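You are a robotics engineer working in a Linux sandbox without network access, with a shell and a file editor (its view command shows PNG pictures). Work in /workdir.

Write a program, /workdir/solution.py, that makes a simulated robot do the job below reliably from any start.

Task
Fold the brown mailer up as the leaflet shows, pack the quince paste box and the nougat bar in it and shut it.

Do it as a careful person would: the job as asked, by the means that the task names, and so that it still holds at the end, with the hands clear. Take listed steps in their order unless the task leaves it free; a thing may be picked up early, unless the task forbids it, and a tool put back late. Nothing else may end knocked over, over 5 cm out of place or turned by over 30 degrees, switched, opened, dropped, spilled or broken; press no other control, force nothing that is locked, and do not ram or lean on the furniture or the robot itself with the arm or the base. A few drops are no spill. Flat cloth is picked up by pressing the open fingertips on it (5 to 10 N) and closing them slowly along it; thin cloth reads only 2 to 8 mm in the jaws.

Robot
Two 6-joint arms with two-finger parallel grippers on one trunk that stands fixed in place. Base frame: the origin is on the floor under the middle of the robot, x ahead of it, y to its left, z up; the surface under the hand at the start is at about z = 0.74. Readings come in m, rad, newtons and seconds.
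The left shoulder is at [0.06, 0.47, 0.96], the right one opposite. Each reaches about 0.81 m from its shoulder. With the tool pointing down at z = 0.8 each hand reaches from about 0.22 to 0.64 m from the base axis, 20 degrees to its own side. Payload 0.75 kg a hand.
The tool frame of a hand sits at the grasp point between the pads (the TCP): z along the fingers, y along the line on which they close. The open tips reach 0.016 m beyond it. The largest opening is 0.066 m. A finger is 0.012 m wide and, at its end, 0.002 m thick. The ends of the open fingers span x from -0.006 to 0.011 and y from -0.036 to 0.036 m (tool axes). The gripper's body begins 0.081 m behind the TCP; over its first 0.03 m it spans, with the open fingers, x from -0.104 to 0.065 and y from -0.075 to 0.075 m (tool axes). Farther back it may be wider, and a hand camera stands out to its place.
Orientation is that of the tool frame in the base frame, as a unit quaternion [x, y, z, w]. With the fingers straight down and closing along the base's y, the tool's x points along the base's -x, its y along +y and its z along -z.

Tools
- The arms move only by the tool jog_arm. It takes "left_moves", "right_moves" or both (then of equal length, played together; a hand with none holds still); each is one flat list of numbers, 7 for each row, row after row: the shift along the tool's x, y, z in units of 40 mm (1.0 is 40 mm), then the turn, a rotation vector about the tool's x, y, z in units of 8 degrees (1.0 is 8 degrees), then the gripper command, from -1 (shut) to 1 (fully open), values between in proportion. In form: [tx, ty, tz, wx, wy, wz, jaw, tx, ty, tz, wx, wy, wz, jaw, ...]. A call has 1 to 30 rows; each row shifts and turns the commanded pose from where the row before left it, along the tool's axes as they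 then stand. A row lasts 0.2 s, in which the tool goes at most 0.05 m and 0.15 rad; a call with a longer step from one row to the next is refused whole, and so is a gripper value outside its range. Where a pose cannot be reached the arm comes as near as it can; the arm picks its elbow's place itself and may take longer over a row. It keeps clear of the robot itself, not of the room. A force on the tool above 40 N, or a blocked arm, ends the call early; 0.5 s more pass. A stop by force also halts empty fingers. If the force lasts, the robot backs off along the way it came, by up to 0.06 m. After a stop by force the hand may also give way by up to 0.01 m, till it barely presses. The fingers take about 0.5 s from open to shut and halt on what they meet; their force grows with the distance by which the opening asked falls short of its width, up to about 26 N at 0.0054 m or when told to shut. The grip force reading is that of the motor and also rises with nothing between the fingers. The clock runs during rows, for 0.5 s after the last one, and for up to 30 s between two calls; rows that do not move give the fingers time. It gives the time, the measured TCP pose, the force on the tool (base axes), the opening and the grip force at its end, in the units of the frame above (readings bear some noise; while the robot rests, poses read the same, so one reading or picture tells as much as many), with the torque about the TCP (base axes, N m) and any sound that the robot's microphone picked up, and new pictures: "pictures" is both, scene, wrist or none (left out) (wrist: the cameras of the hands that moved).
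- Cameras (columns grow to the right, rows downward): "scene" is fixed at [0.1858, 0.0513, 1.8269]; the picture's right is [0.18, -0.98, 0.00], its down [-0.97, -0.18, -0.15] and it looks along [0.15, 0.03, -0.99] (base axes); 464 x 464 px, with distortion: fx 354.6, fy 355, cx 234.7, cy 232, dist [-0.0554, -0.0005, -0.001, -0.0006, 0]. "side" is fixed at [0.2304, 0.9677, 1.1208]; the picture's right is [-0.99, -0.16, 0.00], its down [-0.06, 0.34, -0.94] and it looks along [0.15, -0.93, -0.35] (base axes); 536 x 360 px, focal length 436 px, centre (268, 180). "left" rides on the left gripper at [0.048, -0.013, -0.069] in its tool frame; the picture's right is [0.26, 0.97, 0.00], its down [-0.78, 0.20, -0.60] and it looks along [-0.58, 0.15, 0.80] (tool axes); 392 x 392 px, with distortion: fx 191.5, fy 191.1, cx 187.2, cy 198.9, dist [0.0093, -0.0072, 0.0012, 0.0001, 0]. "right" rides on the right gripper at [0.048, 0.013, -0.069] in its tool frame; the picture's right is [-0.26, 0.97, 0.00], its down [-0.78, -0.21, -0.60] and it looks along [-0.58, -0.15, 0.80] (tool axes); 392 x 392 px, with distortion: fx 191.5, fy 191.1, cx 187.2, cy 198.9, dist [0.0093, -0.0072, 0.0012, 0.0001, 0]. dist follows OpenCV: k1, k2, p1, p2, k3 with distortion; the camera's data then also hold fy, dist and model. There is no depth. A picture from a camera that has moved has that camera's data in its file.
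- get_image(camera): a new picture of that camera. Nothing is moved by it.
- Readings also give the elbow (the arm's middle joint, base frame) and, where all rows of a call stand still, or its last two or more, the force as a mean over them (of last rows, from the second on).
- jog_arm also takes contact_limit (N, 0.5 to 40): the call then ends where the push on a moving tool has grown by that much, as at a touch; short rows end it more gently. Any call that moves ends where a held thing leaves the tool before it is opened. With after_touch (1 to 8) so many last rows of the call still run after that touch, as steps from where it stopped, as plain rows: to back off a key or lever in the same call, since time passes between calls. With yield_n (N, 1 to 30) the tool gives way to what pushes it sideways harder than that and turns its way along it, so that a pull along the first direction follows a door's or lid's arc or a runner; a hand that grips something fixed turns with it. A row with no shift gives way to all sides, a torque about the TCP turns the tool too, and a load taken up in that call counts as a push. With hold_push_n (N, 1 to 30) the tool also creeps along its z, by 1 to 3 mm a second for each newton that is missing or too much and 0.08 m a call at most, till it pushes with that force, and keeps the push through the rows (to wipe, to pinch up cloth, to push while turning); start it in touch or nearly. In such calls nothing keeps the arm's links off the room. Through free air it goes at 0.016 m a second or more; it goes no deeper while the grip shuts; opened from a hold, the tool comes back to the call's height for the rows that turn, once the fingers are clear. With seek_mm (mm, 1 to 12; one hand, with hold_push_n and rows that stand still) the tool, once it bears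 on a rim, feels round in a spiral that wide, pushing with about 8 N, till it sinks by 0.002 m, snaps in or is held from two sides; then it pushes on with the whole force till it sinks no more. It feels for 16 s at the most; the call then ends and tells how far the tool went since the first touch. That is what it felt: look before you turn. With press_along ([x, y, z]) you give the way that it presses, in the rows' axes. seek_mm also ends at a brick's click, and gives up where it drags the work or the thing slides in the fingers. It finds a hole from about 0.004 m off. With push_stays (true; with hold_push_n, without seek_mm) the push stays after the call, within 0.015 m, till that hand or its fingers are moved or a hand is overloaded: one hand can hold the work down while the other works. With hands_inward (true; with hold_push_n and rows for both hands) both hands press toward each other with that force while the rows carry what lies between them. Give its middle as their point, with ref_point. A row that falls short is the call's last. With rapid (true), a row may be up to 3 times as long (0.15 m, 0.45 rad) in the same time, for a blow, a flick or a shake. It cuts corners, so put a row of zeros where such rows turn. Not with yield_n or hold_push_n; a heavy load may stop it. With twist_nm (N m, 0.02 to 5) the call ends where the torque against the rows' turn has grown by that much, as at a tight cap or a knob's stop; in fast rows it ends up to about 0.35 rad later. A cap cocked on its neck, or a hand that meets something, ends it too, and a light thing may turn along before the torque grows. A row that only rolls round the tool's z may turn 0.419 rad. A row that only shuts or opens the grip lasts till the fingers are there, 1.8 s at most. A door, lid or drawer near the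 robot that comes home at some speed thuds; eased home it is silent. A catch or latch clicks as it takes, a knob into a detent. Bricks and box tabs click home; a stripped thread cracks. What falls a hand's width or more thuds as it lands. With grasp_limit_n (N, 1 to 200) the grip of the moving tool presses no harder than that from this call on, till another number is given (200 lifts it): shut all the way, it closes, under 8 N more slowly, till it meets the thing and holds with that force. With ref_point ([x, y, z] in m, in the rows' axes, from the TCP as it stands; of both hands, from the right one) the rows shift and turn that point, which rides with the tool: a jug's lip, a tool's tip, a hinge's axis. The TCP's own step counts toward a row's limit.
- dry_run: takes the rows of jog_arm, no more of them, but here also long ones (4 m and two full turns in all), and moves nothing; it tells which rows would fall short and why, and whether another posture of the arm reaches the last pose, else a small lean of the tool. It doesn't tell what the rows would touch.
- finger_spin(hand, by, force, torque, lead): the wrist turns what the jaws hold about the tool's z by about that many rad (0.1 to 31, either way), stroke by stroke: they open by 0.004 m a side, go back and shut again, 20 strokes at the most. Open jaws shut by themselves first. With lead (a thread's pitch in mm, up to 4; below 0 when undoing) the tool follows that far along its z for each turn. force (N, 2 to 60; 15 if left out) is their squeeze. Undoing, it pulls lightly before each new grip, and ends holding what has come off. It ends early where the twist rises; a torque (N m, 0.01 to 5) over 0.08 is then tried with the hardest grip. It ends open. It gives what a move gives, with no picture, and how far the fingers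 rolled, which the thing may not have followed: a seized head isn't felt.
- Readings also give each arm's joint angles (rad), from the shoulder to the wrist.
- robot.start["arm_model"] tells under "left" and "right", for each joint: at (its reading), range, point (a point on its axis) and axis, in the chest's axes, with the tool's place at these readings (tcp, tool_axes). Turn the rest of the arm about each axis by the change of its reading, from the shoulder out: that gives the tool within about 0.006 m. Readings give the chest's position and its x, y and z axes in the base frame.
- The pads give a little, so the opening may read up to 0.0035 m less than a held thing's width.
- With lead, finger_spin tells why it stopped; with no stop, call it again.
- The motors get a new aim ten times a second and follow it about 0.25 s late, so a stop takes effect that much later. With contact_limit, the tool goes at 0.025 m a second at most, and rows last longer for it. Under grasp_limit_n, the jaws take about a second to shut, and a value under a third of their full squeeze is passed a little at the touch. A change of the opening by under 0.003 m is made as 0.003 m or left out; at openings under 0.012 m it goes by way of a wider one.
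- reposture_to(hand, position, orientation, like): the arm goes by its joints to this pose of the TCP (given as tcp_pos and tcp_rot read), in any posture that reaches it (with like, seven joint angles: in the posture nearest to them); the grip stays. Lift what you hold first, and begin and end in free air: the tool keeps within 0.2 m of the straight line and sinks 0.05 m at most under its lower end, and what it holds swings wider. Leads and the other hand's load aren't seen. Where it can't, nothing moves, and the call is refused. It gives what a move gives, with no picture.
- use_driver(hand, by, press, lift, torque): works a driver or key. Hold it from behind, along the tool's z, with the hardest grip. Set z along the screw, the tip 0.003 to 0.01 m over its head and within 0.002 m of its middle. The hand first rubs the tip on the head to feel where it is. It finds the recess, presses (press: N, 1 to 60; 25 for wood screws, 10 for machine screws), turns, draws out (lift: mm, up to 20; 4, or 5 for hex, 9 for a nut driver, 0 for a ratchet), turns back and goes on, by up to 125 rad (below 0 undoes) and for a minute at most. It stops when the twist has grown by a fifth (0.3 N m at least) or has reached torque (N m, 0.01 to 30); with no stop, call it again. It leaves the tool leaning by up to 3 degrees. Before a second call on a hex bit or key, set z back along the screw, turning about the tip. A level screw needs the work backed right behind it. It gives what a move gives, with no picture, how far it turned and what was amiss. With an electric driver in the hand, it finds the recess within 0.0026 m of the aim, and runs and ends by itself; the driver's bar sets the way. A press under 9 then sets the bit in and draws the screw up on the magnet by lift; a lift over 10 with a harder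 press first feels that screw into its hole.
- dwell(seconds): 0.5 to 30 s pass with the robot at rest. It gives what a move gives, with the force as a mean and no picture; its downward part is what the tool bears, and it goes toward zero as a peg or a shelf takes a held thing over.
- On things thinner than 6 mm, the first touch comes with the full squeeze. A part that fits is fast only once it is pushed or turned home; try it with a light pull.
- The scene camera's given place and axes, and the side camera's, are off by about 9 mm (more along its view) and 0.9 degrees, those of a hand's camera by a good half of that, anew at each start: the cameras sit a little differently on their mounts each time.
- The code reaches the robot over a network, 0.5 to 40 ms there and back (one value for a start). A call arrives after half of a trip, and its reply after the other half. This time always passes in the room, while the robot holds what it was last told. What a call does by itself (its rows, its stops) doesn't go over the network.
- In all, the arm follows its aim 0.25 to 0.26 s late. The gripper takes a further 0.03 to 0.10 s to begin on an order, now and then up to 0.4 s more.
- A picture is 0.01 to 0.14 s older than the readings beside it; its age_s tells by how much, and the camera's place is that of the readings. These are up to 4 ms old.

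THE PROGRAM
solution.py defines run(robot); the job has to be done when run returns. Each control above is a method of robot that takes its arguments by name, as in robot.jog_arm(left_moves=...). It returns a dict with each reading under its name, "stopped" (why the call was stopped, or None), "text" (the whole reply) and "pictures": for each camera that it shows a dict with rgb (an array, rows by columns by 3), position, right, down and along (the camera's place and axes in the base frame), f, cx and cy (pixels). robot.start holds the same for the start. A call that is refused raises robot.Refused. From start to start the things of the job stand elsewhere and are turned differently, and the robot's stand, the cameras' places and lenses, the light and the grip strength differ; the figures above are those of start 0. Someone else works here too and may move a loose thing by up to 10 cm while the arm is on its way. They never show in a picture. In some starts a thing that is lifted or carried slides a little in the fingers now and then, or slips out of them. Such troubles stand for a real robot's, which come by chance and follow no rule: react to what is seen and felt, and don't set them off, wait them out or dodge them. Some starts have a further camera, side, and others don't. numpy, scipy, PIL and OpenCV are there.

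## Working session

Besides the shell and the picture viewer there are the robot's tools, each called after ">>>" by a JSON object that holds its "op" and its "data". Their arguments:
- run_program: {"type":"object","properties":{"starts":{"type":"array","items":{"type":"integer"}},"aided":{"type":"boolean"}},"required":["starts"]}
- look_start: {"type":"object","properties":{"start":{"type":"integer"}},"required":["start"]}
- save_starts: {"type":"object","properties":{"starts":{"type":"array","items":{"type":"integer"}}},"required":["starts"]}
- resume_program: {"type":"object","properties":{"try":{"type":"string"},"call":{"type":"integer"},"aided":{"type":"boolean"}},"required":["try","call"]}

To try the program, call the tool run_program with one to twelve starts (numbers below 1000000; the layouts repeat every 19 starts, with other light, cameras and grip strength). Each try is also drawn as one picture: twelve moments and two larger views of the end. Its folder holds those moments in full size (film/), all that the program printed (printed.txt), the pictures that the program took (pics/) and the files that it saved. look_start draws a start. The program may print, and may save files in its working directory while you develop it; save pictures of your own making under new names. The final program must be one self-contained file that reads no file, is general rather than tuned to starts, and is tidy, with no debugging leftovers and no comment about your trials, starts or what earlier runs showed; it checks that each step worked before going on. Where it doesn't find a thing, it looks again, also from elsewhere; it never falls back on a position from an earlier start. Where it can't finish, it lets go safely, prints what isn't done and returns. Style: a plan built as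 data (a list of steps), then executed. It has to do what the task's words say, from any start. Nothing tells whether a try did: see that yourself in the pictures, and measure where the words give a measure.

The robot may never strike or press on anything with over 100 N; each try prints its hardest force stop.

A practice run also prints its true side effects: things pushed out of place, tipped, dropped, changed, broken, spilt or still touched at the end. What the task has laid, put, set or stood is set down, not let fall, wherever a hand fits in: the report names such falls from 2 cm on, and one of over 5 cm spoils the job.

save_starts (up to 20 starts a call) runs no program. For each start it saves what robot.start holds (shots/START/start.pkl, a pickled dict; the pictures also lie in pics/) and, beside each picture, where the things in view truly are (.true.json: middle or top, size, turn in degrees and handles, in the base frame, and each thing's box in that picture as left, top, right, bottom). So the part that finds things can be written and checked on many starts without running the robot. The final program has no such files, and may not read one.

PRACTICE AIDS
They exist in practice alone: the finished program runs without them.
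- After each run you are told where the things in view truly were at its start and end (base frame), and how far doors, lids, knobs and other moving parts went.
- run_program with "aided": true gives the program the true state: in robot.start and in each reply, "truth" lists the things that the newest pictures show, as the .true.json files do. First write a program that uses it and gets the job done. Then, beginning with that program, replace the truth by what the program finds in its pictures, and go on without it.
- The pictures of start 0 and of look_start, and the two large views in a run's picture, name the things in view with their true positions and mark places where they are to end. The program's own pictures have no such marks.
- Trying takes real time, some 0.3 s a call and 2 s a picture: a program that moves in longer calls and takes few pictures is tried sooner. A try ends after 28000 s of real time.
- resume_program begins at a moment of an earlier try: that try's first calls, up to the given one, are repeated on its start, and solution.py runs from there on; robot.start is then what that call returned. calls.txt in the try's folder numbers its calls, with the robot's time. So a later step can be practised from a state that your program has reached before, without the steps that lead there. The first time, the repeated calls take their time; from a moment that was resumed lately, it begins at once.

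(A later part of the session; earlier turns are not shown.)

```bash
cd /workdir && cat ctl.py mv.py lib.py
```

```text
import numpy as np, pickle, kin
from scipy.spatial.transform import Rotation as Rot
from lib import rx,ry,rz,lean,D
TIP=np.array([0.0035,0,0.0137])
SAG=np.radians([0,-.181,-.116,-.5,-.3,0]);DRAG=np.radians([.17,.45,.52,.22,.285,.22]);DRAGG=np.radians([0,.103,0,0,0,0])
def gravity(pts,ax,R):
    S,E,W=pts[0],pts[2],pts[4];out=np.zeros(6)
    for m,p,k in((7.84,(S+E)/2,2),(7.84,(E+W)/2,4),(8.82,W+R[:,2]*.09-R[:,0]*.01,6)): out[:k]-=m*np.cross(ax[:k],p-pts[:k])[:,2]
    return out
K=np.array([185,280,240,100,120,60.])
class Arm:
    def __init__(s,h,r,x):
        s.h=h;s.x=x;s.read(r);s.qc=s.q.copy();s.qd=s.q.copy();s.dir=np.zeros(6);s.jaw=1. if s.width>0.06 else -1.;s.goal=s.true()
        s.cmd=kin.fk(h,s.q);s.push=np.zeros(3)
    def read(s,r):
        s.q=kin.ik(s.h,r[s.h+'_tcp_pos'],Rot.from_quat(r[s.h+'_tcp_rot']).as_matrix(),r[s.h+'_joint angles'][5]<0)
        if s.q is None: s.q=kin.q6(r[s.h+'_joint angles'])
        s.width=r[s.h+'_grip_width'];s.F=np.array(r[s.h+'_contact_force'])
    def base(s): return np.array([.06,.47*kin.SG[s.h],.8]),Rot.from_rotvec(s.x[15:18]).as_matrix()
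    def true(s,q=None):
        t,R=kin.fk(s.h,(s.q if q is None else q)+s.x[6:12]);S,B=s.base();R=B@R
        return S+B@(t-S)+s.x[12:15]+R@TIP,R
    def solve(s,p,R):
        S,B=s.base();q=kin.ik(s.h,S+B.T@(p-R@TIP-s.x[12:15]-S),B.T@R)
        if q is None or kin.margin(q-s.x[6:12])<0.01: raise ValueError(f'{s.h} cannot reach {p} {q}')
        return q-s.x[6:12]
    def rows(s,wps,v,w,ff=1):
        out=[];p0,R0=s.goal
        for wp in wps:
            p1,R1=wp[:2];jaw=wp[2] if len(wp)>2 and wp[2] is not None else s.jaw
            F1=wp[3] if len(wp)>3 else np.zeros(3)
            dr=Rot.from_matrix(R0.T@R1).as_rotvec()
            n=int(max(1,np.ceil(np.linalg.norm(p1-p0)/v-1e-6),np.ceil(np.linalg.norm(dr)/w-1e-6)))
            for i in range(1,n+1):
                q=s.solve(p0+(p1-p0)*i/n,R0@Rot.from_rotvec(dr*i/n).as_matrix())
                s.dir=np.clip(s.dir+(q-s.qd)/np.radians(0.1),-1,1);s.qd=q
                pts,ax,t,R=kin.chain(s.h,q);tau=np.cross(ax,t+R@TIP-pts)@(s.push+(F1-s.push)*i/n)
                gr=gravity(pts,ax,R);out+=s.step(q+SAG*gr+ff*s.dir*(DRAG+DRAGG*abs(gr))+tau/K,jaw)
            p0,R0=p1,R1;s.jaw=jaw;s.push=F1
        s.goal=(p0,R0);return out
    def step(s,qc,jaw):
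        p,R=kin.fk(s.h,qc);p0,R0=s.cmd;dr=Rot.from_matrix(R0.T@R).as_rotvec();out=[]
        n=int(max(1,np.ceil(np.linalg.norm(p-p0)/0.049),np.ceil(np.linalg.norm(dr)/0.148)))
        for i in range(n):
            out.append([float(x) for x in [*(R0.T@(p-p0)/n/0.04),*(dr/n/np.radians(8)),jaw]]);R0=R0@Rot.from_rotvec(dr/n).as_matrix()
        s.cmd=(p,R);s.qc=qc;return out
class Ctl:
    def __init__(s,robot,cal,c,M):
        s.robot=robot;s.r=robot.start;s.c,s.M=np.array(c),M;s.log=[]
        s.arm={h:Arm(h,s.r,cal[h]) for h in kin.SG};s.out=open('out.txt','w')
    def W(s,wp): return (s.c+s.M@np.array(wp[0],float)/1000,s.M@wp[1],*wp[2:3],*[s.M@np.array(f,float) for f in wp[3:]])
    def at(s,h): p,R=s.arm[h].true();return (p-s.c)@s.M*1000,s.M.T@R
    def goal(s,h): p,R=s.arm[h].goal;return (p-s.c)@s.M*1000,s.M.T@R
    def sync(s,h,p=None,R=None):
        a=s.arm[h];a.goal=s.W((p,R)) if p is not None else a.true();q=a.solve(*a.goal);a.qd=q;a.qc=q;a.cmd=kin.fk(h,q)
        s.r=s.robot.reposture_to(hand=h,position=[float(x) for x in a.cmd[0]],orientation=[float(x) for x in Rot.from_matrix(a.cmd[1]).as_quat()],like=[float(x) for x in [*q[:2],0,*q[2:]]])
        s.note('sync',[h])
    def move(s,left=None,right=None,v=30,w=0.13,pic='none',tag='',ff=1,**kw):
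        rows={h:s.arm[h].rows([s.W(x) for x in wps],v/1000,w,ff) for h,wps in(('left',left),('right',right)) if wps}
        n=max(map(len,rows.values()))
        for h in rows: rows[h]+=[[0.]*6+[s.arm[h].jaw]]*(n-len(rows[h]))
        for i in range(0,n,30):
            s.r=s.robot.jog_arm(**{h+'_moves':sum(rows[h][i:i+30],[]) for h in rows},pictures=pic if i+30>=n else 'none',**kw)
            bad=s.r['stopped'] or 'out of reach' in s.r['text']
            if bad: break
        s.note(tag,list(rows))
        if bad:
            for h in rows: a=s.arm[h];a.goal=a.true();a.qd=a.qc=a.q.copy();a.cmd=kin.fk(h,a.q)
        return s.r
    def look(s,cam='scene',tag=''):
        r=s.robot.get_image(camera=cam);s.log.append((tag or cam,r,None));s.say(' ',tag,s.angles(r));return r
    def say(s,*a): print(*a,file=s.out,flush=True)
    def note(s,tag,hands):
        for a in s.arm.values(): a.read(s.r)
        s.log.append((tag,s.r,{h:dict(a.__dict__) for h,a in s.arm.items()}))
        t=f"{s.r['clock']:.0f} {tag}"
        for h in hands:
            p=s.at(h)[0];t+=f" {h[0].upper()}{np.round(p,0).astype(int).tolist()} e{np.round(p-s.goal(h)[0],1).tolist()} F{np.round(s.arm[h].F).astype(int).tolist()}"
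        if s.r['stopped']: t+=' STOP '+str(s.r['stopped'])[:100]
        ex=[l for l in s.r['text'].split('\n') if 'sound' in l or 'short' in l or 'hear' in l]
        s.say(t,*ex,'|',s.angles(s.r))
    def angles(s,r):
        o=[];m=''
        for t in r.get('truth',[]):
            n=t['name']
            if n=='brown mailer':
                d=np.round((np.array(t['centre'])-s.c)*1000-[0,0,1]).astype(int);m=f"M{d.tolist()} y{t['yaw']+90:.0f} t{t['tilt']}"
                if abs(d).max()==0 and t['yaw']==-90 and t['tilt']==0: m='M0'
            elif 'now' in t and abs(t['now'])>0.9: o.append(''.join(w[0] for w in n.split()[2:]).upper()+f"={t['now']:.0f}")
        return m+' '+' '.join(sorted(o))
    def save(s): pickle.dump(s.log,open('log.pkl','wb'))
    def resume(s,run):
        L=pickle.load(open(f'/workdir/runs/{run}/log.pkl','rb'))
        e=[x for x in L if x[2] and x[1]['clock']<=s.r['clock']+0.051][-1]
        for h in s.arm: s.arm[h].__dict__.update(e[2][h])
        s.note('resumed after '+e[0],list(s.arm))
def fin(p,R,side,jaw=1,F=(0,0,0)): return (np.array(p,float)-R[:,1]*side*16.5*(jaw+1),R,jaw,F)
def start(robot,go,run=None):
    g=Ctl(robot,pickle.load(open('/workdir/cal7.pkl','rb')),[0.348,0.02,0.74],np.eye(3))
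    if run: g.resume(run)
    try: go(g)
    finally: g.save()
from ctl import *
from geo import on,frame,mirror,check,draw
def toolR(z,y):
    z=np.array(z,float);z/=np.linalg.norm(z);y=np.array(y,float);y-=z*(y@z);y/=np.linalg.norm(y);return np.c_[np.cross(y,z),y,z]
def locate(g):
    r=g.robot.get_image(camera='scene')
    t=[t for t in r['truth'] if t['name']=='brown mailer'][0]
    g.c=np.array(t['centre'][:2]+[.74]);g.M=rz(t['yaw']+90);g.say('located',g.c,t['yaw']+90)
def hold(g,h,p,R,jaw,N=18):
    p=np.array(p,float)
    g.move(**{h:[(p+[0,0,80],R,jaw),(p+[0,0,12],R,jaw)]})
    g.move(**{h:[(p+[0,0,2],R,jaw),(p+[0,0,2],R,jaw,[0,0,-N/2]),(p+[0,0,2],R,jaw,[0,0,-N])]},v=5,tag='hold')
def rad(u,a): a=np.radians(a);return np.array([u[0]*np.cos(a),u[1]*np.cos(a),np.sin(a)])
def pad(u,lam,cam=1):
    """tool with the closing axis along the outward direction u, fingers leaning inward; side = which finger is the outer one"""
    return toolR(-rad(u,90-lam),np.array([*u,0.])*cam)
Z=np.array([0,0,1.])
def pry(g,sg,hinge,u,r,lam=12,N=10,top=38,cam=1,v=8,turn=0):
    h='left' if sg>0 else 'right';mv=lambda wps,**k:g.move(**{h:[mirror(w,sg) for w in wps]},**k)
    f=lambda p,F=(0,0,0),t=0:fin(p,pad(u,lam-t,cam),cam,1,F);o=np.array([*hinge,0.]);U=rad(u,0);e=o+U*r
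    mv([f(e+U*10+Z*90),f(e+U*8+Z*12)])
    mv([f(e+U*5+Z*4),f(e+U*5,-2*Z),f(e+U*4-Z,-8*Z),f(e-Z,-4*Z-4*U),f(e-U-Z,-N*U-4*Z)]+[f(e-U-Z,-N*U-Z*k) for k in(13,26,26,13,5)],v=3,tag='in',pic='wrist')
    n=int(np.ceil(np.radians(top)*r/v))
    mv([f(o+rad(u,a)*(r-1),-rad(u,a)*N+rad(u,a+90)*1.5*a/top,turn*a/top) for a in np.linspace(0,top,n+1)[1:]],v=50,tag='lift')
    mv([f(o+rad(u,top)*(r+8),t=turn),f(e+U*15+Z*(r*np.sin(np.radians(top))+15))],v=15,tag='off',pic='wrist')
def stand(az,tilt,roll): return lean(az,tilt,roll)
KAP=0.03
def el(a): return np.sign(a)*min(abs(a),10+.42*abs(a))
def zforce(b,l,L,cap=14,b0=0):
    """force at the lid point L from its hinge that holds the chain at (b,l)"""
    r=63.3*np.array([np.cos(np.radians(b)),np.sin(np.radians(b))]);d=L*np.array([np.cos(np.radians(b+l)),np.sin(np.radians(b+l))])
    A=np.array([[-(r+d)[1],(r+d)[0]],[-d[1],d[0]]]);F=np.linalg.solve(A,[KAP*180*min(el(b),b-b0),KAP*164*el(l)])
    F*=min(1,cap/np.linalg.norm(F));return np.array([F[0],0,F[1]])
def scoop(g,sg,hinge,u,r,lam=42,cam=1,depth=12):
    h='left' if sg>0 else 'right';mv=lambda wps,**k:g.move(**{h:[mirror(w,sg) for w in wps]},**k)
    A=pad(u,lam,cam);f=lambda p,F=(0,0,0):fin(p,A,cam,1,F);U=rad(u,0);Z=np.array([0,0,1.]);e=np.array([*hinge,0.])+U*r
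    mv([f(e+U*16+Z*25),f(e+U*11+Z*6)],v=15)
    mv([f(e+U*6+Z*1.5),f(e-U*depth+Z*1.5)],v=5,tag='under',pic='wrist')
    return f
import numpy as np, json, pickle
from scipy.spatial.transform import Rotation as Rot
np.set_printoptions(precision=3,suppress=True,linewidth=160)
D=np.diag([-1.,1,-1])
def rx(a): return Rot.from_euler('x',a,degrees=True).as_matrix()
def ry(a): return Rot.from_euler('y',a,degrees=True).as_matrix()
def rz(a): return Rot.from_euler('z',a,degrees=True).as_matrix()
def lean(az,tilt,roll=0):
    """tool leaning by tilt so that the fingers point toward azimuth az; roll about the vertical first"""
    a=np.radians(az); ax=np.array([np.sin(a),-np.cos(a),0])
    return Rot.from_rotvec(ax*np.radians(tilt)).as_matrix()@rz(roll)@D
TIP=0.016
def tip(p,R): return np.array(p,float)-R[:,2]*TIP
class Rig:
    def __init__(s,robot,log=True):
        s.robot=robot; s.r=robot.start; s.log=[]; s.verbose=log
        s.cmd={h:s.meas(h) for h in('left','right')}
        s.jaw={h:(1. if s.r[h+'_grip_width']>0.06 else -1.) for h in('left','right')}
    def meas(s,h): return np.array(s.r[h+'_tcp_pos']),Rot.from_quat(s.r[h+'_tcp_rot']).as_matrix()
    def rows(s,h,wps,v,w):
        p0,R0=s.cmd[h];jaw=s.jaw[h];out=[]
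        for wp in wps:
            p1=np.array(wp[0],float);R1=wp[1]; jaw=wp[2] if len(wp)>2 and wp[2] is not None else jaw
            dr=Rot.from_matrix(R0.T@R1).as_rotvec()
            n=int(max(1,np.ceil(np.linalg.norm(p1-p0)/v-1e-6),np.ceil(np.linalg.norm(dr)/w-1e-6)))
            R=R0
            for i in range(n):
                out.append([float(x) for x in list(R.T@(p1-p0)/n/0.04)+list(dr/n/np.radians(8))+[jaw]])
                R=R@Rot.from_rotvec(dr/n).as_matrix()
            p0,R0=p1,R1
        return out,(p0,R0),jaw
    def move(s,left=None,right=None,v=0.04,w=0.13,pic='none',tag='',**kw):
        rows={}
        for h,wps in(('left',left),('right',right)):
            if wps: rows[h],s.cmd[h],s.jaw[h]=s.rows(h,wps,v,w)
        n=max(map(len,rows.values()))
        for h in rows: rows[h]+=[[0.]*6+[s.jaw[h]]]*(n-len(rows[h]))
        for i in range(0,n,30):
            s.r=s.robot.jog_arm(**{h+'_moves':sum(rows[h][i:i+30],[]) for h in rows},pictures=pic if i+30>=n else 'none',**kw)
            if s.r['stopped']: break
        s.note(tag,list(rows))
        if s.r["stopped"] or "out of reach" in s.r["text"]:
            for h in rows: s.cmd[h]=s.meas(h)
        return s.r
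    def sync(s,h,p,R):
        s.r=s.robot.reposture_to(hand=h,position=[float(x) for x in p],orientation=[float(x) for x in Rot.from_matrix(R).as_quat()])
        s.cmd[h]=(np.array(p,float),R); s.note('sync',[h])
    def note(s,tag,hands):
        s.log.append((tag,s.r,{h:s.cmd[h] for h in s.cmd}))
        if not s.verbose: return
        t=f"{s.r['clock']:.1f} {tag}"
        for h in hands:
            p,R=s.meas(h)
            t+=f" {h[0].upper()} tip{np.round((p+R[:,2]*TIP)*1000,1)} e{np.round((p-s.cmd[h][0])*1000,1)} F{s.r[h+'_contact_force']} w{s.r[h+'_grip_width']*1000:.1f}"
        if s.r['stopped']: t+=' STOP '+str(s.r['stopped'])[:100]
        ex=[l for l in s.r['text'].split('\n') if 'sound' in l or 'short' in l or 'hear' in l]
        print(t,*ex)
        if 'truth' in s.r and s.verbose>1: print('     ',s.angles())
    def angles(s):
        o=''
        for t in s.r['truth']:
            n=t['name']
            if n=='brown mailer': o=f"M{t['centre']} y{t['yaw']} t{t['tilt']} "+o
            elif 'now' in t and abs(t['now'])>0.5: o+=' '+''.join(w[0] for w in n.split()[2:]).upper()+f"={t['now']:.0f}"
        return o
    def mailer(s):
        t=[t for t in s.r['truth'] if t['name']=='brown mailer'][0]
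        return np.array(t['centre'][:2]+[0.74]),rz(t['yaw']+90)
    def save(s): pickle.dump(s.log,open('log.pkl','wb'))
```

```bash
cd /workdir && cat geo.py kin.py solution.py
```

```text
import numpy as np, cv2, kin
from scipy.spatial.transform import Rotation as Rot
from scipy.spatial import ConvexHull
from lib import rx,ry,rz,lean,D
MID=1.5
def rect(x0,x1,y0,y1): return [(x0,y0),(x1,y0),(x1,y1),(x0,y1)]
EAR=[(59,90),(116,90),(114.5,115),(101,140.3),(63,140.3),(59,136)]
# name: parent, hinge point, axis, outline
P={'floor':(None,None,None,rect(-56.5,56.5,-93.1,93.1)),
 'front':('floor',(-56.5,0),(0,1),rect(-117.8,-56.5,-90,90)),
 'back':('floor',(56.5,0),(0,-1),rect(56.5,119.8,-90,90)),
 'lid':('back',(119.8,0),(0,-1),rect(119.8,229,-82,82)),
 'tuck':('lid',(229,0),(0,-1),[(229,-76),(268,-76),(277,-72),(282,-66),(284,-59),(284,59),(282,66),(277,72),(268,76),(229,76)])}
for s,n in((1,'L'),(-1,'R')):
    m=lambda o,a=1:[(x*a,y*s) for x,y in o][::int(a*s)]
    P['fear'+n]=('front',(0,90*s),(s,0),m(EAR,-1));P['bear'+n]=('back',(0,90*s),(s,0),m(EAR))
    P['wing'+n]=('lid',(0,82*s),(s,0),m([(122,82),(221,82),(203,134.4),(167,134.4),(152.2,124.7),(137.3,112.7),(128.5,102.6),(123.4,92)]))
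    P['outer'+n]=('floor',(0,93.1*s),(s,0),m(rect(-57.3,57.3,93.1,156.1)))
    P['top'+n]=('outer'+n,(0,156.1*s),(s,0),m(rect(-54,54,156.1,163)))
    P['inner'+n]=('top'+n,(0,163*s),(s,0),m([(-53.4,163),(53.4,163),(50.6,221.6),(-50.6,221.6)]))
def frame(name,A):
    """(origin, rotation) taking flat coordinates of a panel to the mailer frame"""
    par,h,ax,_=P[name]
    if par is None: return np.zeros(3),np.eye(3)
    o,R=frame(par,A);Q=Rot.from_rotvec(np.array([*ax,0.])*np.radians(A.get(name,0))).as_matrix();h=np.array([*h,MID])
    return o+R@(h-Q@h),R@Q
def on(name,A,p,R=None):
    o,Q=frame(name,A);p=o+Q@np.array(p,float)
    return p if R is None else (p,Q@R)
def slab(name,A):
    o,R=frame(name,A);return np.array([(x,y,z) for z in(0,3) for x,y in P[name][3]])@R.T+o
def cub(x0,x1,y0,y1,z0,z1): return np.array([(x,y,z) for x in(x0,x1) for y in(y0,y1) for z in(z0,z1)],float)
def hand(w,sg):
    H={}
    for s in(1,-1):
        H['f+' if s>0 else 'f-']=np.array([(x-3.5,s*(w/2+y),-z) for z,xs,t in((0,(-2,9),2),(62,(-36,26),25),(88,(-30,26),28)) for x in xs for y in(0,t)],float)
    H['rail']=cub(-30,24,-76,76,-118,-88);H['cam']=cub(20,62,-13*sg-14,-13*sg+14,-105,-78);H['dummy']=cub(-114,-50,-31,31,-160,-103);H['body']=cub(-50,30,-38,38,-250,-118)
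    return H
def dist(A,B):
    """signed distance of two convex point sets (approx. for overlap)"""
    M=(A[:,None]-B[None]).reshape(-1,3);lo=np.maximum(M.min(0),-M.max(0)).max()
    if lo>40: return lo
    return ConvexHull(M,qhull_options='QJ').equations[:,3].max()
MY=np.diag([1.,-1,1])
def mirror(wp,sg):
    if sg>0: return wp
    return (np.array(wp[0],float)*[1,-1,1],MY@wp[1]@MY,*wp[2:3],*[np.array(f,float)*[1,-1,1] for f in wp[3:]])
def solid(wp,sg):
    w=33*((wp[2] if len(wp)>2 and wp[2] is not None else -1)+1);return {k:v@wp[1].T+wp[0] for k,v in hand(w,sg).items()}
def joints(h,wp,c,M=np.eye(3)):
    R=M@wp[1];return kin.ik(h,np.array([*c[:2],.74])+M@np.array(wp[0],float)/1000-R@[.0035,0,.0137],R)
def check(A,left=None,right=None,c=(.37,0),lim=8):
    W={k:slab(k,A) for k in P};W['deck']=cub(-400,180-c[0]*1000,-700,700,33,94);W['table']=cub(-160,600,-700,700,-30,0)
    out=[];Hs={}
    for h,wp,sg in(('left',left,1),('right',right,-1)):
        if wp is None: continue
        Hs[h]=solid(wp,sg);q=joints(h,wp,c)
        out.append(f"{h[0].upper()}:"+('UNREACH' if q is None else f"m{np.degrees(kin.margin(q)):.0f} q3={np.degrees(q[2]):.0f} q456={np.round(np.degrees(q[3:])).astype(int).tolist()}"))
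        for k,v in Hs[h].items():
            for n,b in W.items():
                d=dist(v,b)
                if d<lim: out.append(f"{k}/{n}={d:.0f}")
    if len(Hs)==2:
        d=min((dist(a,b),k,n) for k,a in Hs['left'].items() for n,b in Hs['right'].items());out.append(f"hands {d[1]}/{d[2]}={d[0]:.0f}")
    return ' '.join(out)
def draw(A,left=None,right=None,c=(.37,0),views=((180,25),(90,0),(180,89)),s=0.9,size=400):
    S=[(slab(k,A),(110,160,200)) for k in P]
    for wp,sg,col in((left,1,(200,120,100)),(right,-1,(110,190,110))):
        if wp is not None: S+=[(v,col) for v in solid(wp,sg).values()]
    ims=[]
    for az,el in views:
        a,e=np.radians([az,el]);f=np.array([np.cos(a)*np.cos(e),np.sin(a)*np.cos(e),np.sin(e)]);r=np.array([-np.sin(a),np.cos(a),0]);u=np.cross(f,r)
        im=np.full((size,size,3),255,np.uint8);Z=np.full((size,size),-1e9);yy,xx=np.mgrid[:size,:size];ID=np.zeros((size,size),int);k=0
        for V,col in S:
            V=V-[40,0,80];Q=np.c_[V@r*s+size/2,size/2-V@u*s,V@f];hl=ConvexHull(Q,qhull_options='QJ');k+=1
            for t,eq in zip(hl.simplices,hl.equations):
                if eq[2]<1e-3: continue
                m=cv2.fillConvexPoly(np.zeros((size,size),np.uint8),np.round(Q[t,:2]).astype(np.int32),1)>0
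                z=np.clip(-(eq[0]*xx+eq[1]*yy+eq[3])/eq[2],Q[t,2].min(),Q[t,2].max());m&=z>Z;Z[m]=z[m];im[m]=np.array(col)*(0.65+0.35*(eq[2]*.8-eq[1]*.5+eq[0]*.2));ID[m]=k
        im[(ID!=np.roll(ID,1,0))|(ID!=np.roll(ID,1,1))]=0;ims.append(im)
    return np.hstack(ims)
import numpy as np
from scipy.spatial.transform import Rotation as Rot
SG={'left':1,'right':-1}
LIM=np.array([[-3.054,3.054],[-1.815,1.2217],[0.035,3.1067],[-3.054,3.054],[-1.8326,2.199],[-3.054,3.054]])
def _r(ax,a):
    c,s=np.cos(a),np.sin(a)
    return np.array({'x':[[1,0,0],[0,c,-s],[0,s,c]],'y':[[c,0,s],[0,1,0],[-s,0,c]],'z':[[c,-s,0],[s,c,0],[0,0,1]]}[ax])
def q6(q): q=list(q); return np.array(q[:2]+q[3:]) if len(q)==7 else np.array(q)
def chain(h,q):
    """joint points, axes, tcp, R"""
    m=-SG[h]; S=np.array([0.06,0.47*SG[h],0.96])
    R1=_r('z',m*q[0]);R2=R1@_r('y',q[1]);E=S+R2@[0.05955,0,0.3]
    R3=R2@_r('y',q[2]);W=E+R3@[0,0,0.3];R4=R3@_r('z',m*q[3]);R5=R4@_r('y',q[4]);R6=R5@_r('z',m*q[5])
    pts=np.array([S,S,E,E,W,W]);ax=np.array([m*R1[:,2],R1[:,1],R1[:,1],m*R3[:,2],R4[:,1],m*R5[:,2]])
    return pts,ax,W+R6[:,2]*0.1997,R6
def fk(h,q): return chain(h,q)[2:]
def ik(h,p,R,flip=False):
    m=-SG[h]; S=np.array([0.06,0.47*SG[h],0.96]); W=np.array(p)-R[:,2]*0.1997-S
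    q1=np.arctan2(W[1],W[0]);r=np.hypot(W[0],W[1]);d=np.linalg.norm(W);a=np.hypot(0.05955,0.3);b=0.3
    if d>=a+b: return None
    al=np.arccos((a*a+d*d-b*b)/(2*a*d));be=np.arccos((b*b+d*d-a*a)/(2*b*d));t=np.arctan2(r,W[2])
    q2=t-al-np.arctan2(0.05955,0.3);q3=t+be-q2
    Q=(_r('z',q1)@_r('y',q2+q3)).T@R
    s=-1 if flip else 1
    q5=s*np.arccos(np.clip(Q[2,2],-1,1));q4=np.arctan2(s*Q[1,2],s*Q[0,2]);q6_=np.arctan2(s*Q[2,1],-s*Q[2,0])
    return np.array([m*q1,q2,q3,m*q4,q5,m*q6_])
def margin(q): return -9 if q is None else min((q-LIM[:,0]).min(),(LIM[:,1]-q).min())
if __name__=='__main__':
    import pickle
    np.set_printoptions(precision=3,suppress=True,linewidth=160)
    for tag,r,c in pickle.load(open('runs/003_start0/log.pkl','rb'))[10:30:3]:
        for h in SG:
            q=q6(r[h+'_joint angles']);p,R=fk(h,q);Rm=Rot.from_quat(r[h+'_tcp_rot']).as_matrix()
            print(h,(p-r[h+'_tcp_pos'])*1000,np.degrees(Rot.from_matrix(R.T@Rm).magnitude()),ik(h,r[h+'_tcp_pos'],Rm)-q)
import sys; sys.path.insert(0,'/workdir')
from mv import *
def run(robot): start(robot,go)
def go(g):
    H=lean(0,0,179)
    H0=lean(90,30,90)
    g.sync('right',[150,-100,150],H0);g.sync('left',[150,200,150],D)
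    hold(g,'right',[175,-55,3],H0,1,20)
    pry(g,1,(182,82),(0,1),52.4,12,10,35)
    u=(0,1);o=np.array([182,82,1.5]);f=scoop(g,1,(182,82),u,52.4);A=pad(u,42)
    tip=lambda a:o+rad(u,a)*52-rad(u,48)*15-rad(u,a+90)*1.5
    g.move(left=[f(tip(a)) for a in(20,30,40,48)],v=5,tag='up')
    g.move(left=[fin(o+rad(u,48)*r-rad(u,138)*2,A,1,j) for r,j in((37,0.3),(15,-.3))],v=5,tag='slide')
    g.move(left=[(o+rad(u,48)*15,A,j) for j in(-.6,-1,-1,-1)],tag='pinch',pic='wrist')
    g.move(right=[([175,-55,5],H0,1),([175,-65,40],H0,1),([-15,-30,60],H,1)],w=.14)
    hold(g,'right',[-15,-15,0],H,1,20)
    R0=frame('wingL',dict(wingL=48))[1].T@A
    for b,l,w in((15,-8,45),(35,-15,35),(60,-20,18),(80,-20,5),(102,-20,0)):
        S=dict(back=b,lid=l,wingL=w)
        g.move(left=[(*on('wingL',S,[182,97,1.5],R0),-1)],v=8,w=.08,tag=f'b{b} l{l} w{w}',pic='wrist')
        g.say('width',g.arm['left'].width)
    g.r=g.robot.dwell(seconds=8);g.look('side')
    S=dict(back=54,lid=-3)
    g.move(left=[(*on('wingL',dict(back=b,lid=l),[182,97,1.5],R0),-1) for b,l in((80,-12),(54,-3))],v=8,w=.08,tag='back')
    g.move(left=[(*on('lid',S,[182,97,1.5],R0),0)]*2+[(*on('lid',S,[185,66,1.5],R0),0)],v=10,tag='open',pic='wrist')
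    g.move(left=[(*on('lid',S,[185,66,1.5],R0),j) for j in(-.6,-1,-1)],tag='pinch',pic='wrist')
    for b,l in((57,-15),(68,-35),(80,-50),(96,-60),(114,-66),(130,-70),(148,-75)):
        F=zforce(b,l,65,14,52)
        g.move(left=[(*on('lid',dict(back=b,lid=l),[185,66,1.5],R0),-1,F)],v=5,w=.05,tag=f'b{b} l{l} F{F.round()}',pic='wrist')
        g.say('width',g.arm['left'].width)
        if b==114:
            g.look('side')
            g.move(right=[([-15,-15,2],H,1),([-25,-15,20],H,1),([-45,-40,80],H,1),([-45,-200,150],H,1)],tag='holder off',pic='wrist')
    g.look('side');g.r=g.robot.dwell(seconds=12);g.look('side')
    g.move(left=[(*on('lid',dict(back=b,lid=l),[185,66,1.5],R0),-1,zforce(b,l,65)*k) for b,l,k in((128,-65,.66),(108,-55,.33),(88,-45,0))],v=8,w=.08,tag='ease',pic='wrist')
    S=dict(back=88,lid=-45)
    g.move(left=[(*on('lid',S,[185,y,1.5],R0),.3) for y in(66,66,66,170)],v=20,tag='open',pic='both')
    g.look('side')
```

View /workdir/start0/pics/000_scene.png

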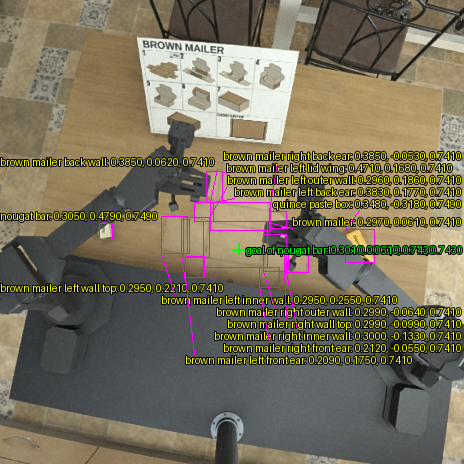

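```bash
cd /workdir && ls runs/021_start7 runs/021_start7/pics | head -80 && cat runs/021_start7/out.txt && cat runs/021_start7/calls.txt | head -60; cat shots/7/pics/*scene*.true.json | head -c 5000
```

```text
runs/021_start7:
calls.txt
film
film.png
log.pkl
out.txt
pics
printed.txt
solution.py

runs/021_start7/pics:
000_left.json
000_left.png
000_right.json
000_right.png
000_scene.json
000_scene.png
000_side.json
000_side.png
007_left.json
007_left.png
010_left.json
010_left.png
012_left.json
012_left.png
016_left.json
016_left.png
022_left.json
022_left.png
023_left.json
023_left.png
024_left.json
024_left.png
025_left.json
025_left.png
027_left.json
027_left.png
030_side.json
030_side.png
032_left.json
032_left.png
034_left.json
034_left.png
035_left.json
035_left.png
036_left.json
036_left.png
037_left.json
037_left.png
039_left.json
039_left.png
040_left.json
040_left.png
041_side.json
041_side.png
042_right.json
042_right.png
044_left.json
044_left.png
045_left.json
045_left.png
046_side.json
046_side.png
049_side.json
049_side.png
050_left.json
050_left.png
051_left.json
051_left.png
051_scene.json
051_scene.png
052_side.json
052_side.png
2 sync R[148, -101, 146] e[-1.8, -0.7, -4.4] F[1, 1, 2] | M0 
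4 sync L[144, 202, 144] e[-5.6, 2.0, -6.3] F[-6, 4, -1] | M0 
5  R[173, -54, 14] e[-1.8, 0.9, -1.3] F[-8, -6, 2] | M0 
7 hold R[175, -53, 5] e[-0.2, 2.0, -0.4] F[2, 1, 17] | M[0, 0, 1] y0 t0 
9  L[181, 110, 18] e[-1.2, -0.2, -0.7] F[2, -1, 1] | M[0, 0, 1] y0 t0 
12 in L[183, 102, 6] e[0.7, 0.9, 0.3] F[-2, 11, 11] | M[0, 0, 1] y0 t0 
14 lift L[183, 95, 34] e[1.0, 2.7, -2.6] F[-2, 11, 0] | M[0, 0, 1] y0 t0 LLW=30
15 off L[183, 116, 54] e[1.3, -1.1, 1.9] F[11, -6, -2] | M[0, 0, 1] y0 t0 LLW=10
17  L[182, 121, 28] e[0.0, 0.2, 0.1] F[-6, 2, 2] | M[0, 0, 1] y0 t0 LLW=10
18 under L[183, 99, 23] e[0.8, 1.4, -0.8] F[-7, 5, 2] | M[0, 0, 1] y0 t0 LLW=12
20 up L[182, 87, 49] e[0.2, 3.2, -1.5] F[0, 0, -6] | M[0, 0, 1] y0 t0 LLW=44
23 slide L[183, 87, 18] e[1.2, 1.9, -1.3] F[-7, 5, 2] | M[0, 0, 1] y0 t0 LLW=41
24 pinch L[184, 92, 12] e[2.1, -0.3, -0.2] F[3, -2, 2] | M[0, 0, 1] y0 t0 LLW=48
28  R[-15, -31, 61] e[0.1, -1.0, 0.5] F[4, 9, -2] | M[0, 0, 1] y0 t0 LLW=47
29  R[-16, -15, 12] e[-0.8, 0.3, -0.1] F[1, 2, 2] | M[0, 0, 1] y0 t0 LLW=47
30 hold R[-16, -15, 1] e[-1.4, -0.3, -0.6] F[5, 10, 25] | M0 LLW=47
32 b15 l-8 w45 L[178, 94, 32] e[0.0, 1.6, -3.5] F[10, -5, -7] | M[-1, 1, 0] y1 t0 BW=10 L=-2 LLW=45
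width 0.0018
33 b35 l-15 w35 L[165, 98, 62] e[0.8, 3.8, -5.4] F[10, -3, -8] | M[-2, 1, 0] y1 t0 BW=25 L=-2 LLW=36
width 0.0018
35 b60 l-20 w18 L[136, 101, 96] e[3.3, 4.6, -3.5] F[5, -1, 0] | M[-3, 1, 0] y1 t0 BW=47 L=-2 LLW=18
width 0.0024
37 b80 l-20 w5 L[102, 101, 117] e[4.5, 4.4, -1.0] F[6, -2, 2] | M[-3, 1, 0] y2 t0 BW=67 L=-3 LLW=6
width 0.0021
39 b102 l-20 w0 L[58, 100, 128] e[5.7, 3.3, 2.5] F[8, -2, -4] | M[-3, 1, 0] y2 t0 BW=89 L=-4
width 0.0021
   M[-4, 1, 1] y2 t0 BW=90 L=-4
50 back L[134, 101, 98] e[1.0, 3.6, -3.2] F[-6, 4, 3] | M[-3, 0, 0] y1 t0 BW=50
52 open L[135, 66, 102] e[0.1, 0.0, -1.3] F[-5, 3, 2] | M[-3, 0, 0] y1 t0 BW=46 LLW=10
54 pinch L[135, 66, 101] e[0.6, -0.3, -2.5] F[-4, 3, 1] | M[-3, 0, 0] y1 t0 BW=50 LLW=7
55 b57 l-15 F[-7.  0. -8.] L[140, 66, 96] e[0.5, 0.3, -2.4] F[3, 0, 8] | M[-3, 0, 0] y1 t0 BW=52 L=-9 LLW=7
width 0.0018
57 b68 l-35 F[-6.  0. -6.] L[138, 69, 93] e[2.9, 2.7, -3.1] F[9, -2, 4] | M[-5, 0, 0] y2 t0 BW=58 L=-22 LLW=6
width 0.0021
58 b80 l-50 F[-6.  0. -6.] L[126, 69, 96] e[1.9, 2.6, -0.2] F[12, -3, 0] | M[-5, 0, 0] y3 t0 BW=71 L=-38 LLW=6
width 0.0021
59 b96 l-60 F[-6.  0. -7.] L[104, 68, 104] e[1.0, 1.7, 1.1] F[11, -2, 2] | M[-5, 0, 0] y3 t0 BW=89 L=-52 LLW=6
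width 0.0018
61 b114 l-66 F[-4.  0. -9.] L[74, 66, 110] e[-0.8, 0.1, 2.0] F[9, -3, 3] | M[-5, 0, 0] y3 t0 BW=109 L=-61 LLW=5
width 0.0018
   M[-5, 0, 0] y3 t0 BW=109 L=-61 LLW=5
64 holder off R[-45, -200, 150] e[0.4, 0.1, 0.2] F[4, 4, 0] | M[-8, 0, 1] y2 t0 BW=109 L=-61 LLW=6
66 b130 l-70 F[ -3.   0. -10.] L[45, 65, 109] e[-3.3, -1.4, 2.2] F[4, -1, 5] | M[-9, 1, 1] y1 t0 BW=126 L=-67 LLW=6
width 0.0018
67 b148 l-75 F[ -0.   0. -11.] L[22, 64, 105] e[-0.3, -1.7, 7.9] F[2, -2, 10] | M[-9, 1, 1] y1 t0 BW=138 L=-67 LBE=-4 LLW=5
width 0.0021
   M[-9, 1, 1] y1 t0 BW=138 L=-67 LBE=-4 LLW=5
   M[-10, 1, 1] y1 t0 BW=140 L=-67 LBE=-7 LLW=6
83 ease L[106, 66, 108] e[-0.6, 0.2, -1.1] F[-5, 3, 3] | M[-11, 3, 1] y0 t0 BW=80 L=-37 LBE=-1 LLW=7 RBE=-1
86 open L[106, 168, 110] e[-0.8, -1.5, 1.2] F[5, -1, -5] | M[-11, 3, 0] y0 t0 L=-37 LBE=-1 LLW=10 RBE=-1
   M[-11, 3, 0] y0 t0 L=-37 LBE=-1 LLW=10 RBE=-1
1 2.4 s reposture_to
2 3.6 s reposture_to
3 5.3 s jog_arm
4 6.7 s jog_arm
5 8.6 s jog_arm
6 12.0 s jog_arm
7 13.5 s jog_arm
8 14.7 s jog_arm
9 16.6 s jog_arm
10 18.4 s jog_arm
11 20.5 s jog_arm
12 22.7 s jog_arm
13 24.2 s jog_arm
14 27.8 s jog_arm
15 29.1 s jog_arm
16 30.5 s jog_arm
17 31.6 s jog_arm
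18 33.2 s jog_arm
19 35.1 s jog_arm
20 36.9 s jog_arm
21 38.7 s jog_arm
22 47.2 s dwell
23 47.2 s get_image
24 50.0 s jog_arm
25 52.4 s jog_arm
26 53.9 s jog_arm
27 55.3 s jog_arm
28 56.6 s jog_arm
29 57.8 s jog_arm
30 59.4 s jog_arm
31 61.1 s jog_arm
32 61.1 s get_image
33 63.9 s jog_arm
34 65.7 s jog_arm
35 67.4 s jog_arm
36 67.5 s get_image
37 80.0 s dwell
38 80.0 s get_image
39 83.0 s jog_arm
40 86.0 s jog_arm
41 86.0 s get_image
{"time_s": 0.0, "things": [{"name": "brown mailer", "centre": [0.348, 0.02, 0.741], "size": [0.186, 0.113, 0.003], "yaw": -90.0, "tilt": 0, "foot_top_z": [0.74, 0.743], "box": [207, 243, 270, 286]}, {"name": "quince paste box", "centre": [0.379, -0.353, 0.749], "size": [0.11, 0.046, 0.019], "yaw": -91.0, "tilt": 0, "foot_top_z": [0.74, 0.759], "box": [343, 235, 382, 253]}, {"name": "brown mailer inside", "top": [0.352, 0.02, 0.743], "size": [0.142, 0.086], "yaw": -90.0}, {"name": "nougat bar", "centre": [0.384, 0.422, 0.749], "size": [0.125, 0.034, 0.018], "yaw": 41.0, "tilt": 0, "foot_top_z": [0.74, 0.758], "box": [103, 259, 123, 281]}, {"name": "brown mailer left inner wall", "centre": [0.348, 0.214, 0.741], "handles": [[0.348, 0.237, 0.741]], "moves": "turns", "axis": [1.0, 0.0, 0.0], "pivot": [0.348, 0.183, 0.741], "now": 0.0, "shut_open": [90.0, 0.0], "box": [163, 251, 186, 287]}, {"name": "brown mailer left wall top", "centre": [0.348, 0.18, 0.741], "moves": "turns", "axis": [1.0, 0.0, 0.0], "pivot": [0.348, 0.176, 0.741], "now": 0.0, "shut_open": [90.0, 0.0], "box": [184, 250, 189, 287]}, {"name": "brown mailer left back ear", "centre": [0.435, 0.135, 0.741], "handles": [[0.431, 0.154, 0.741]], "moves": "turns", "axis": [1.0, 0.0, 0.0], "pivot": [0.437, 0.11, 0.741], "now": 0.0, "shut_open": [90.0, 0.0], "box": [190, 228, 208, 248]},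 {"name": "brown mailer left outer wall", "centre": [0.348, 0.145, 0.741], "moves": "turns", "axis": [1.0, 0.0, 0.0], "pivot": [0.348, 0.113, 0.741], "now": -0.0, "shut_open": [90.0, 0.0], "box": [186, 247, 210, 288]}, {"name": "brown mailer left lid wing", "centre": [0.523, 0.125, 0.741], "handles": [[0.534, 0.148, 0.741]], "moves": "turns", "axis": [1.0, 0.0, 0.0], "pivot": [0.521, 0.102, 0.741], "now": 0.0, "shut_open": [90.0, 0.0], "box": [191, 194, 210, 226]}, {"name": "brown mailer left front ear", "centre": [0.261, 0.135, 0.741], "handles": [[0.265, 0.154, 0.741]], "moves": "turns", "axis": [1.0, 0.0, 0.0], "pivot": [0.259, 0.11, 0.741], "now": -0.0, "shut_open": [90.0, 0.0], "box": [194, 287, 212, 306]}, {"name": "brown mailer back wall", "centre": [0.436, 0.02, 0.741], "moves": "turns", "axis": [0.0, -1.0, 0.0], "pivot": [0.405, 0.02, 0.741], "now": -0.0, "shut_open": [90.0, 0.0], "box": [207, 223, 269, 247]}, {"name": "brown mailer right front ear", "centre": [0.261, -0.095, 0.741], "handles": [[0.265, -0.114, 0.741]], "moves": "turns", "axis": [-1.0, 0.0, 0.0], "pivot": [0.259, -0.07, 0.741], "now": -0.0, "shut_open": [90.0, 0.0], "box": [272, 281, 290, 302]}, {"name": "brown mailer right outer wall", "centre": [0.348, -0.105, 0.741], "moves": "turns", "axis": [-1.0, 0.0, 0.0], "pivot": [0.348, -0.073, 0.741], "now": -0.0, "shut_open": [90.0, 0.0], "box": [270, 241, 287, 282]}, {"name": "brown mailer lid", "centre": [0.522, 0.02, 0.741], "moves": "turns", "axis": [0.0, -1.0, 0.0], "pivot": [0.468, 0.02, 0.741], "now": -0.0, "shut_open": [90.0, 0.0], "box": [207, 189, 264, 227]}, {"name": "brown mailer right wall top", "centre": [0.348, -0.14, 0.741], "moves": "turns", "axis": [-1.0, 0.0, 0.0], "pivot": [0.348, -0.136, 0.741], "now": 0.0, "shut_open": [90.0, 0.0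]}, {"name": "brown mailer front wall", "centre": [0.26, 0.02, 0.741], "moves": "turns", "axis": [0.0, 1.0, 0.0], "pivot": [0.292, 0.02, 0.741], "now": 0.0, "shut_open": [90.0, 0.0], "box": [211, 282, 274, 307]}]}
```

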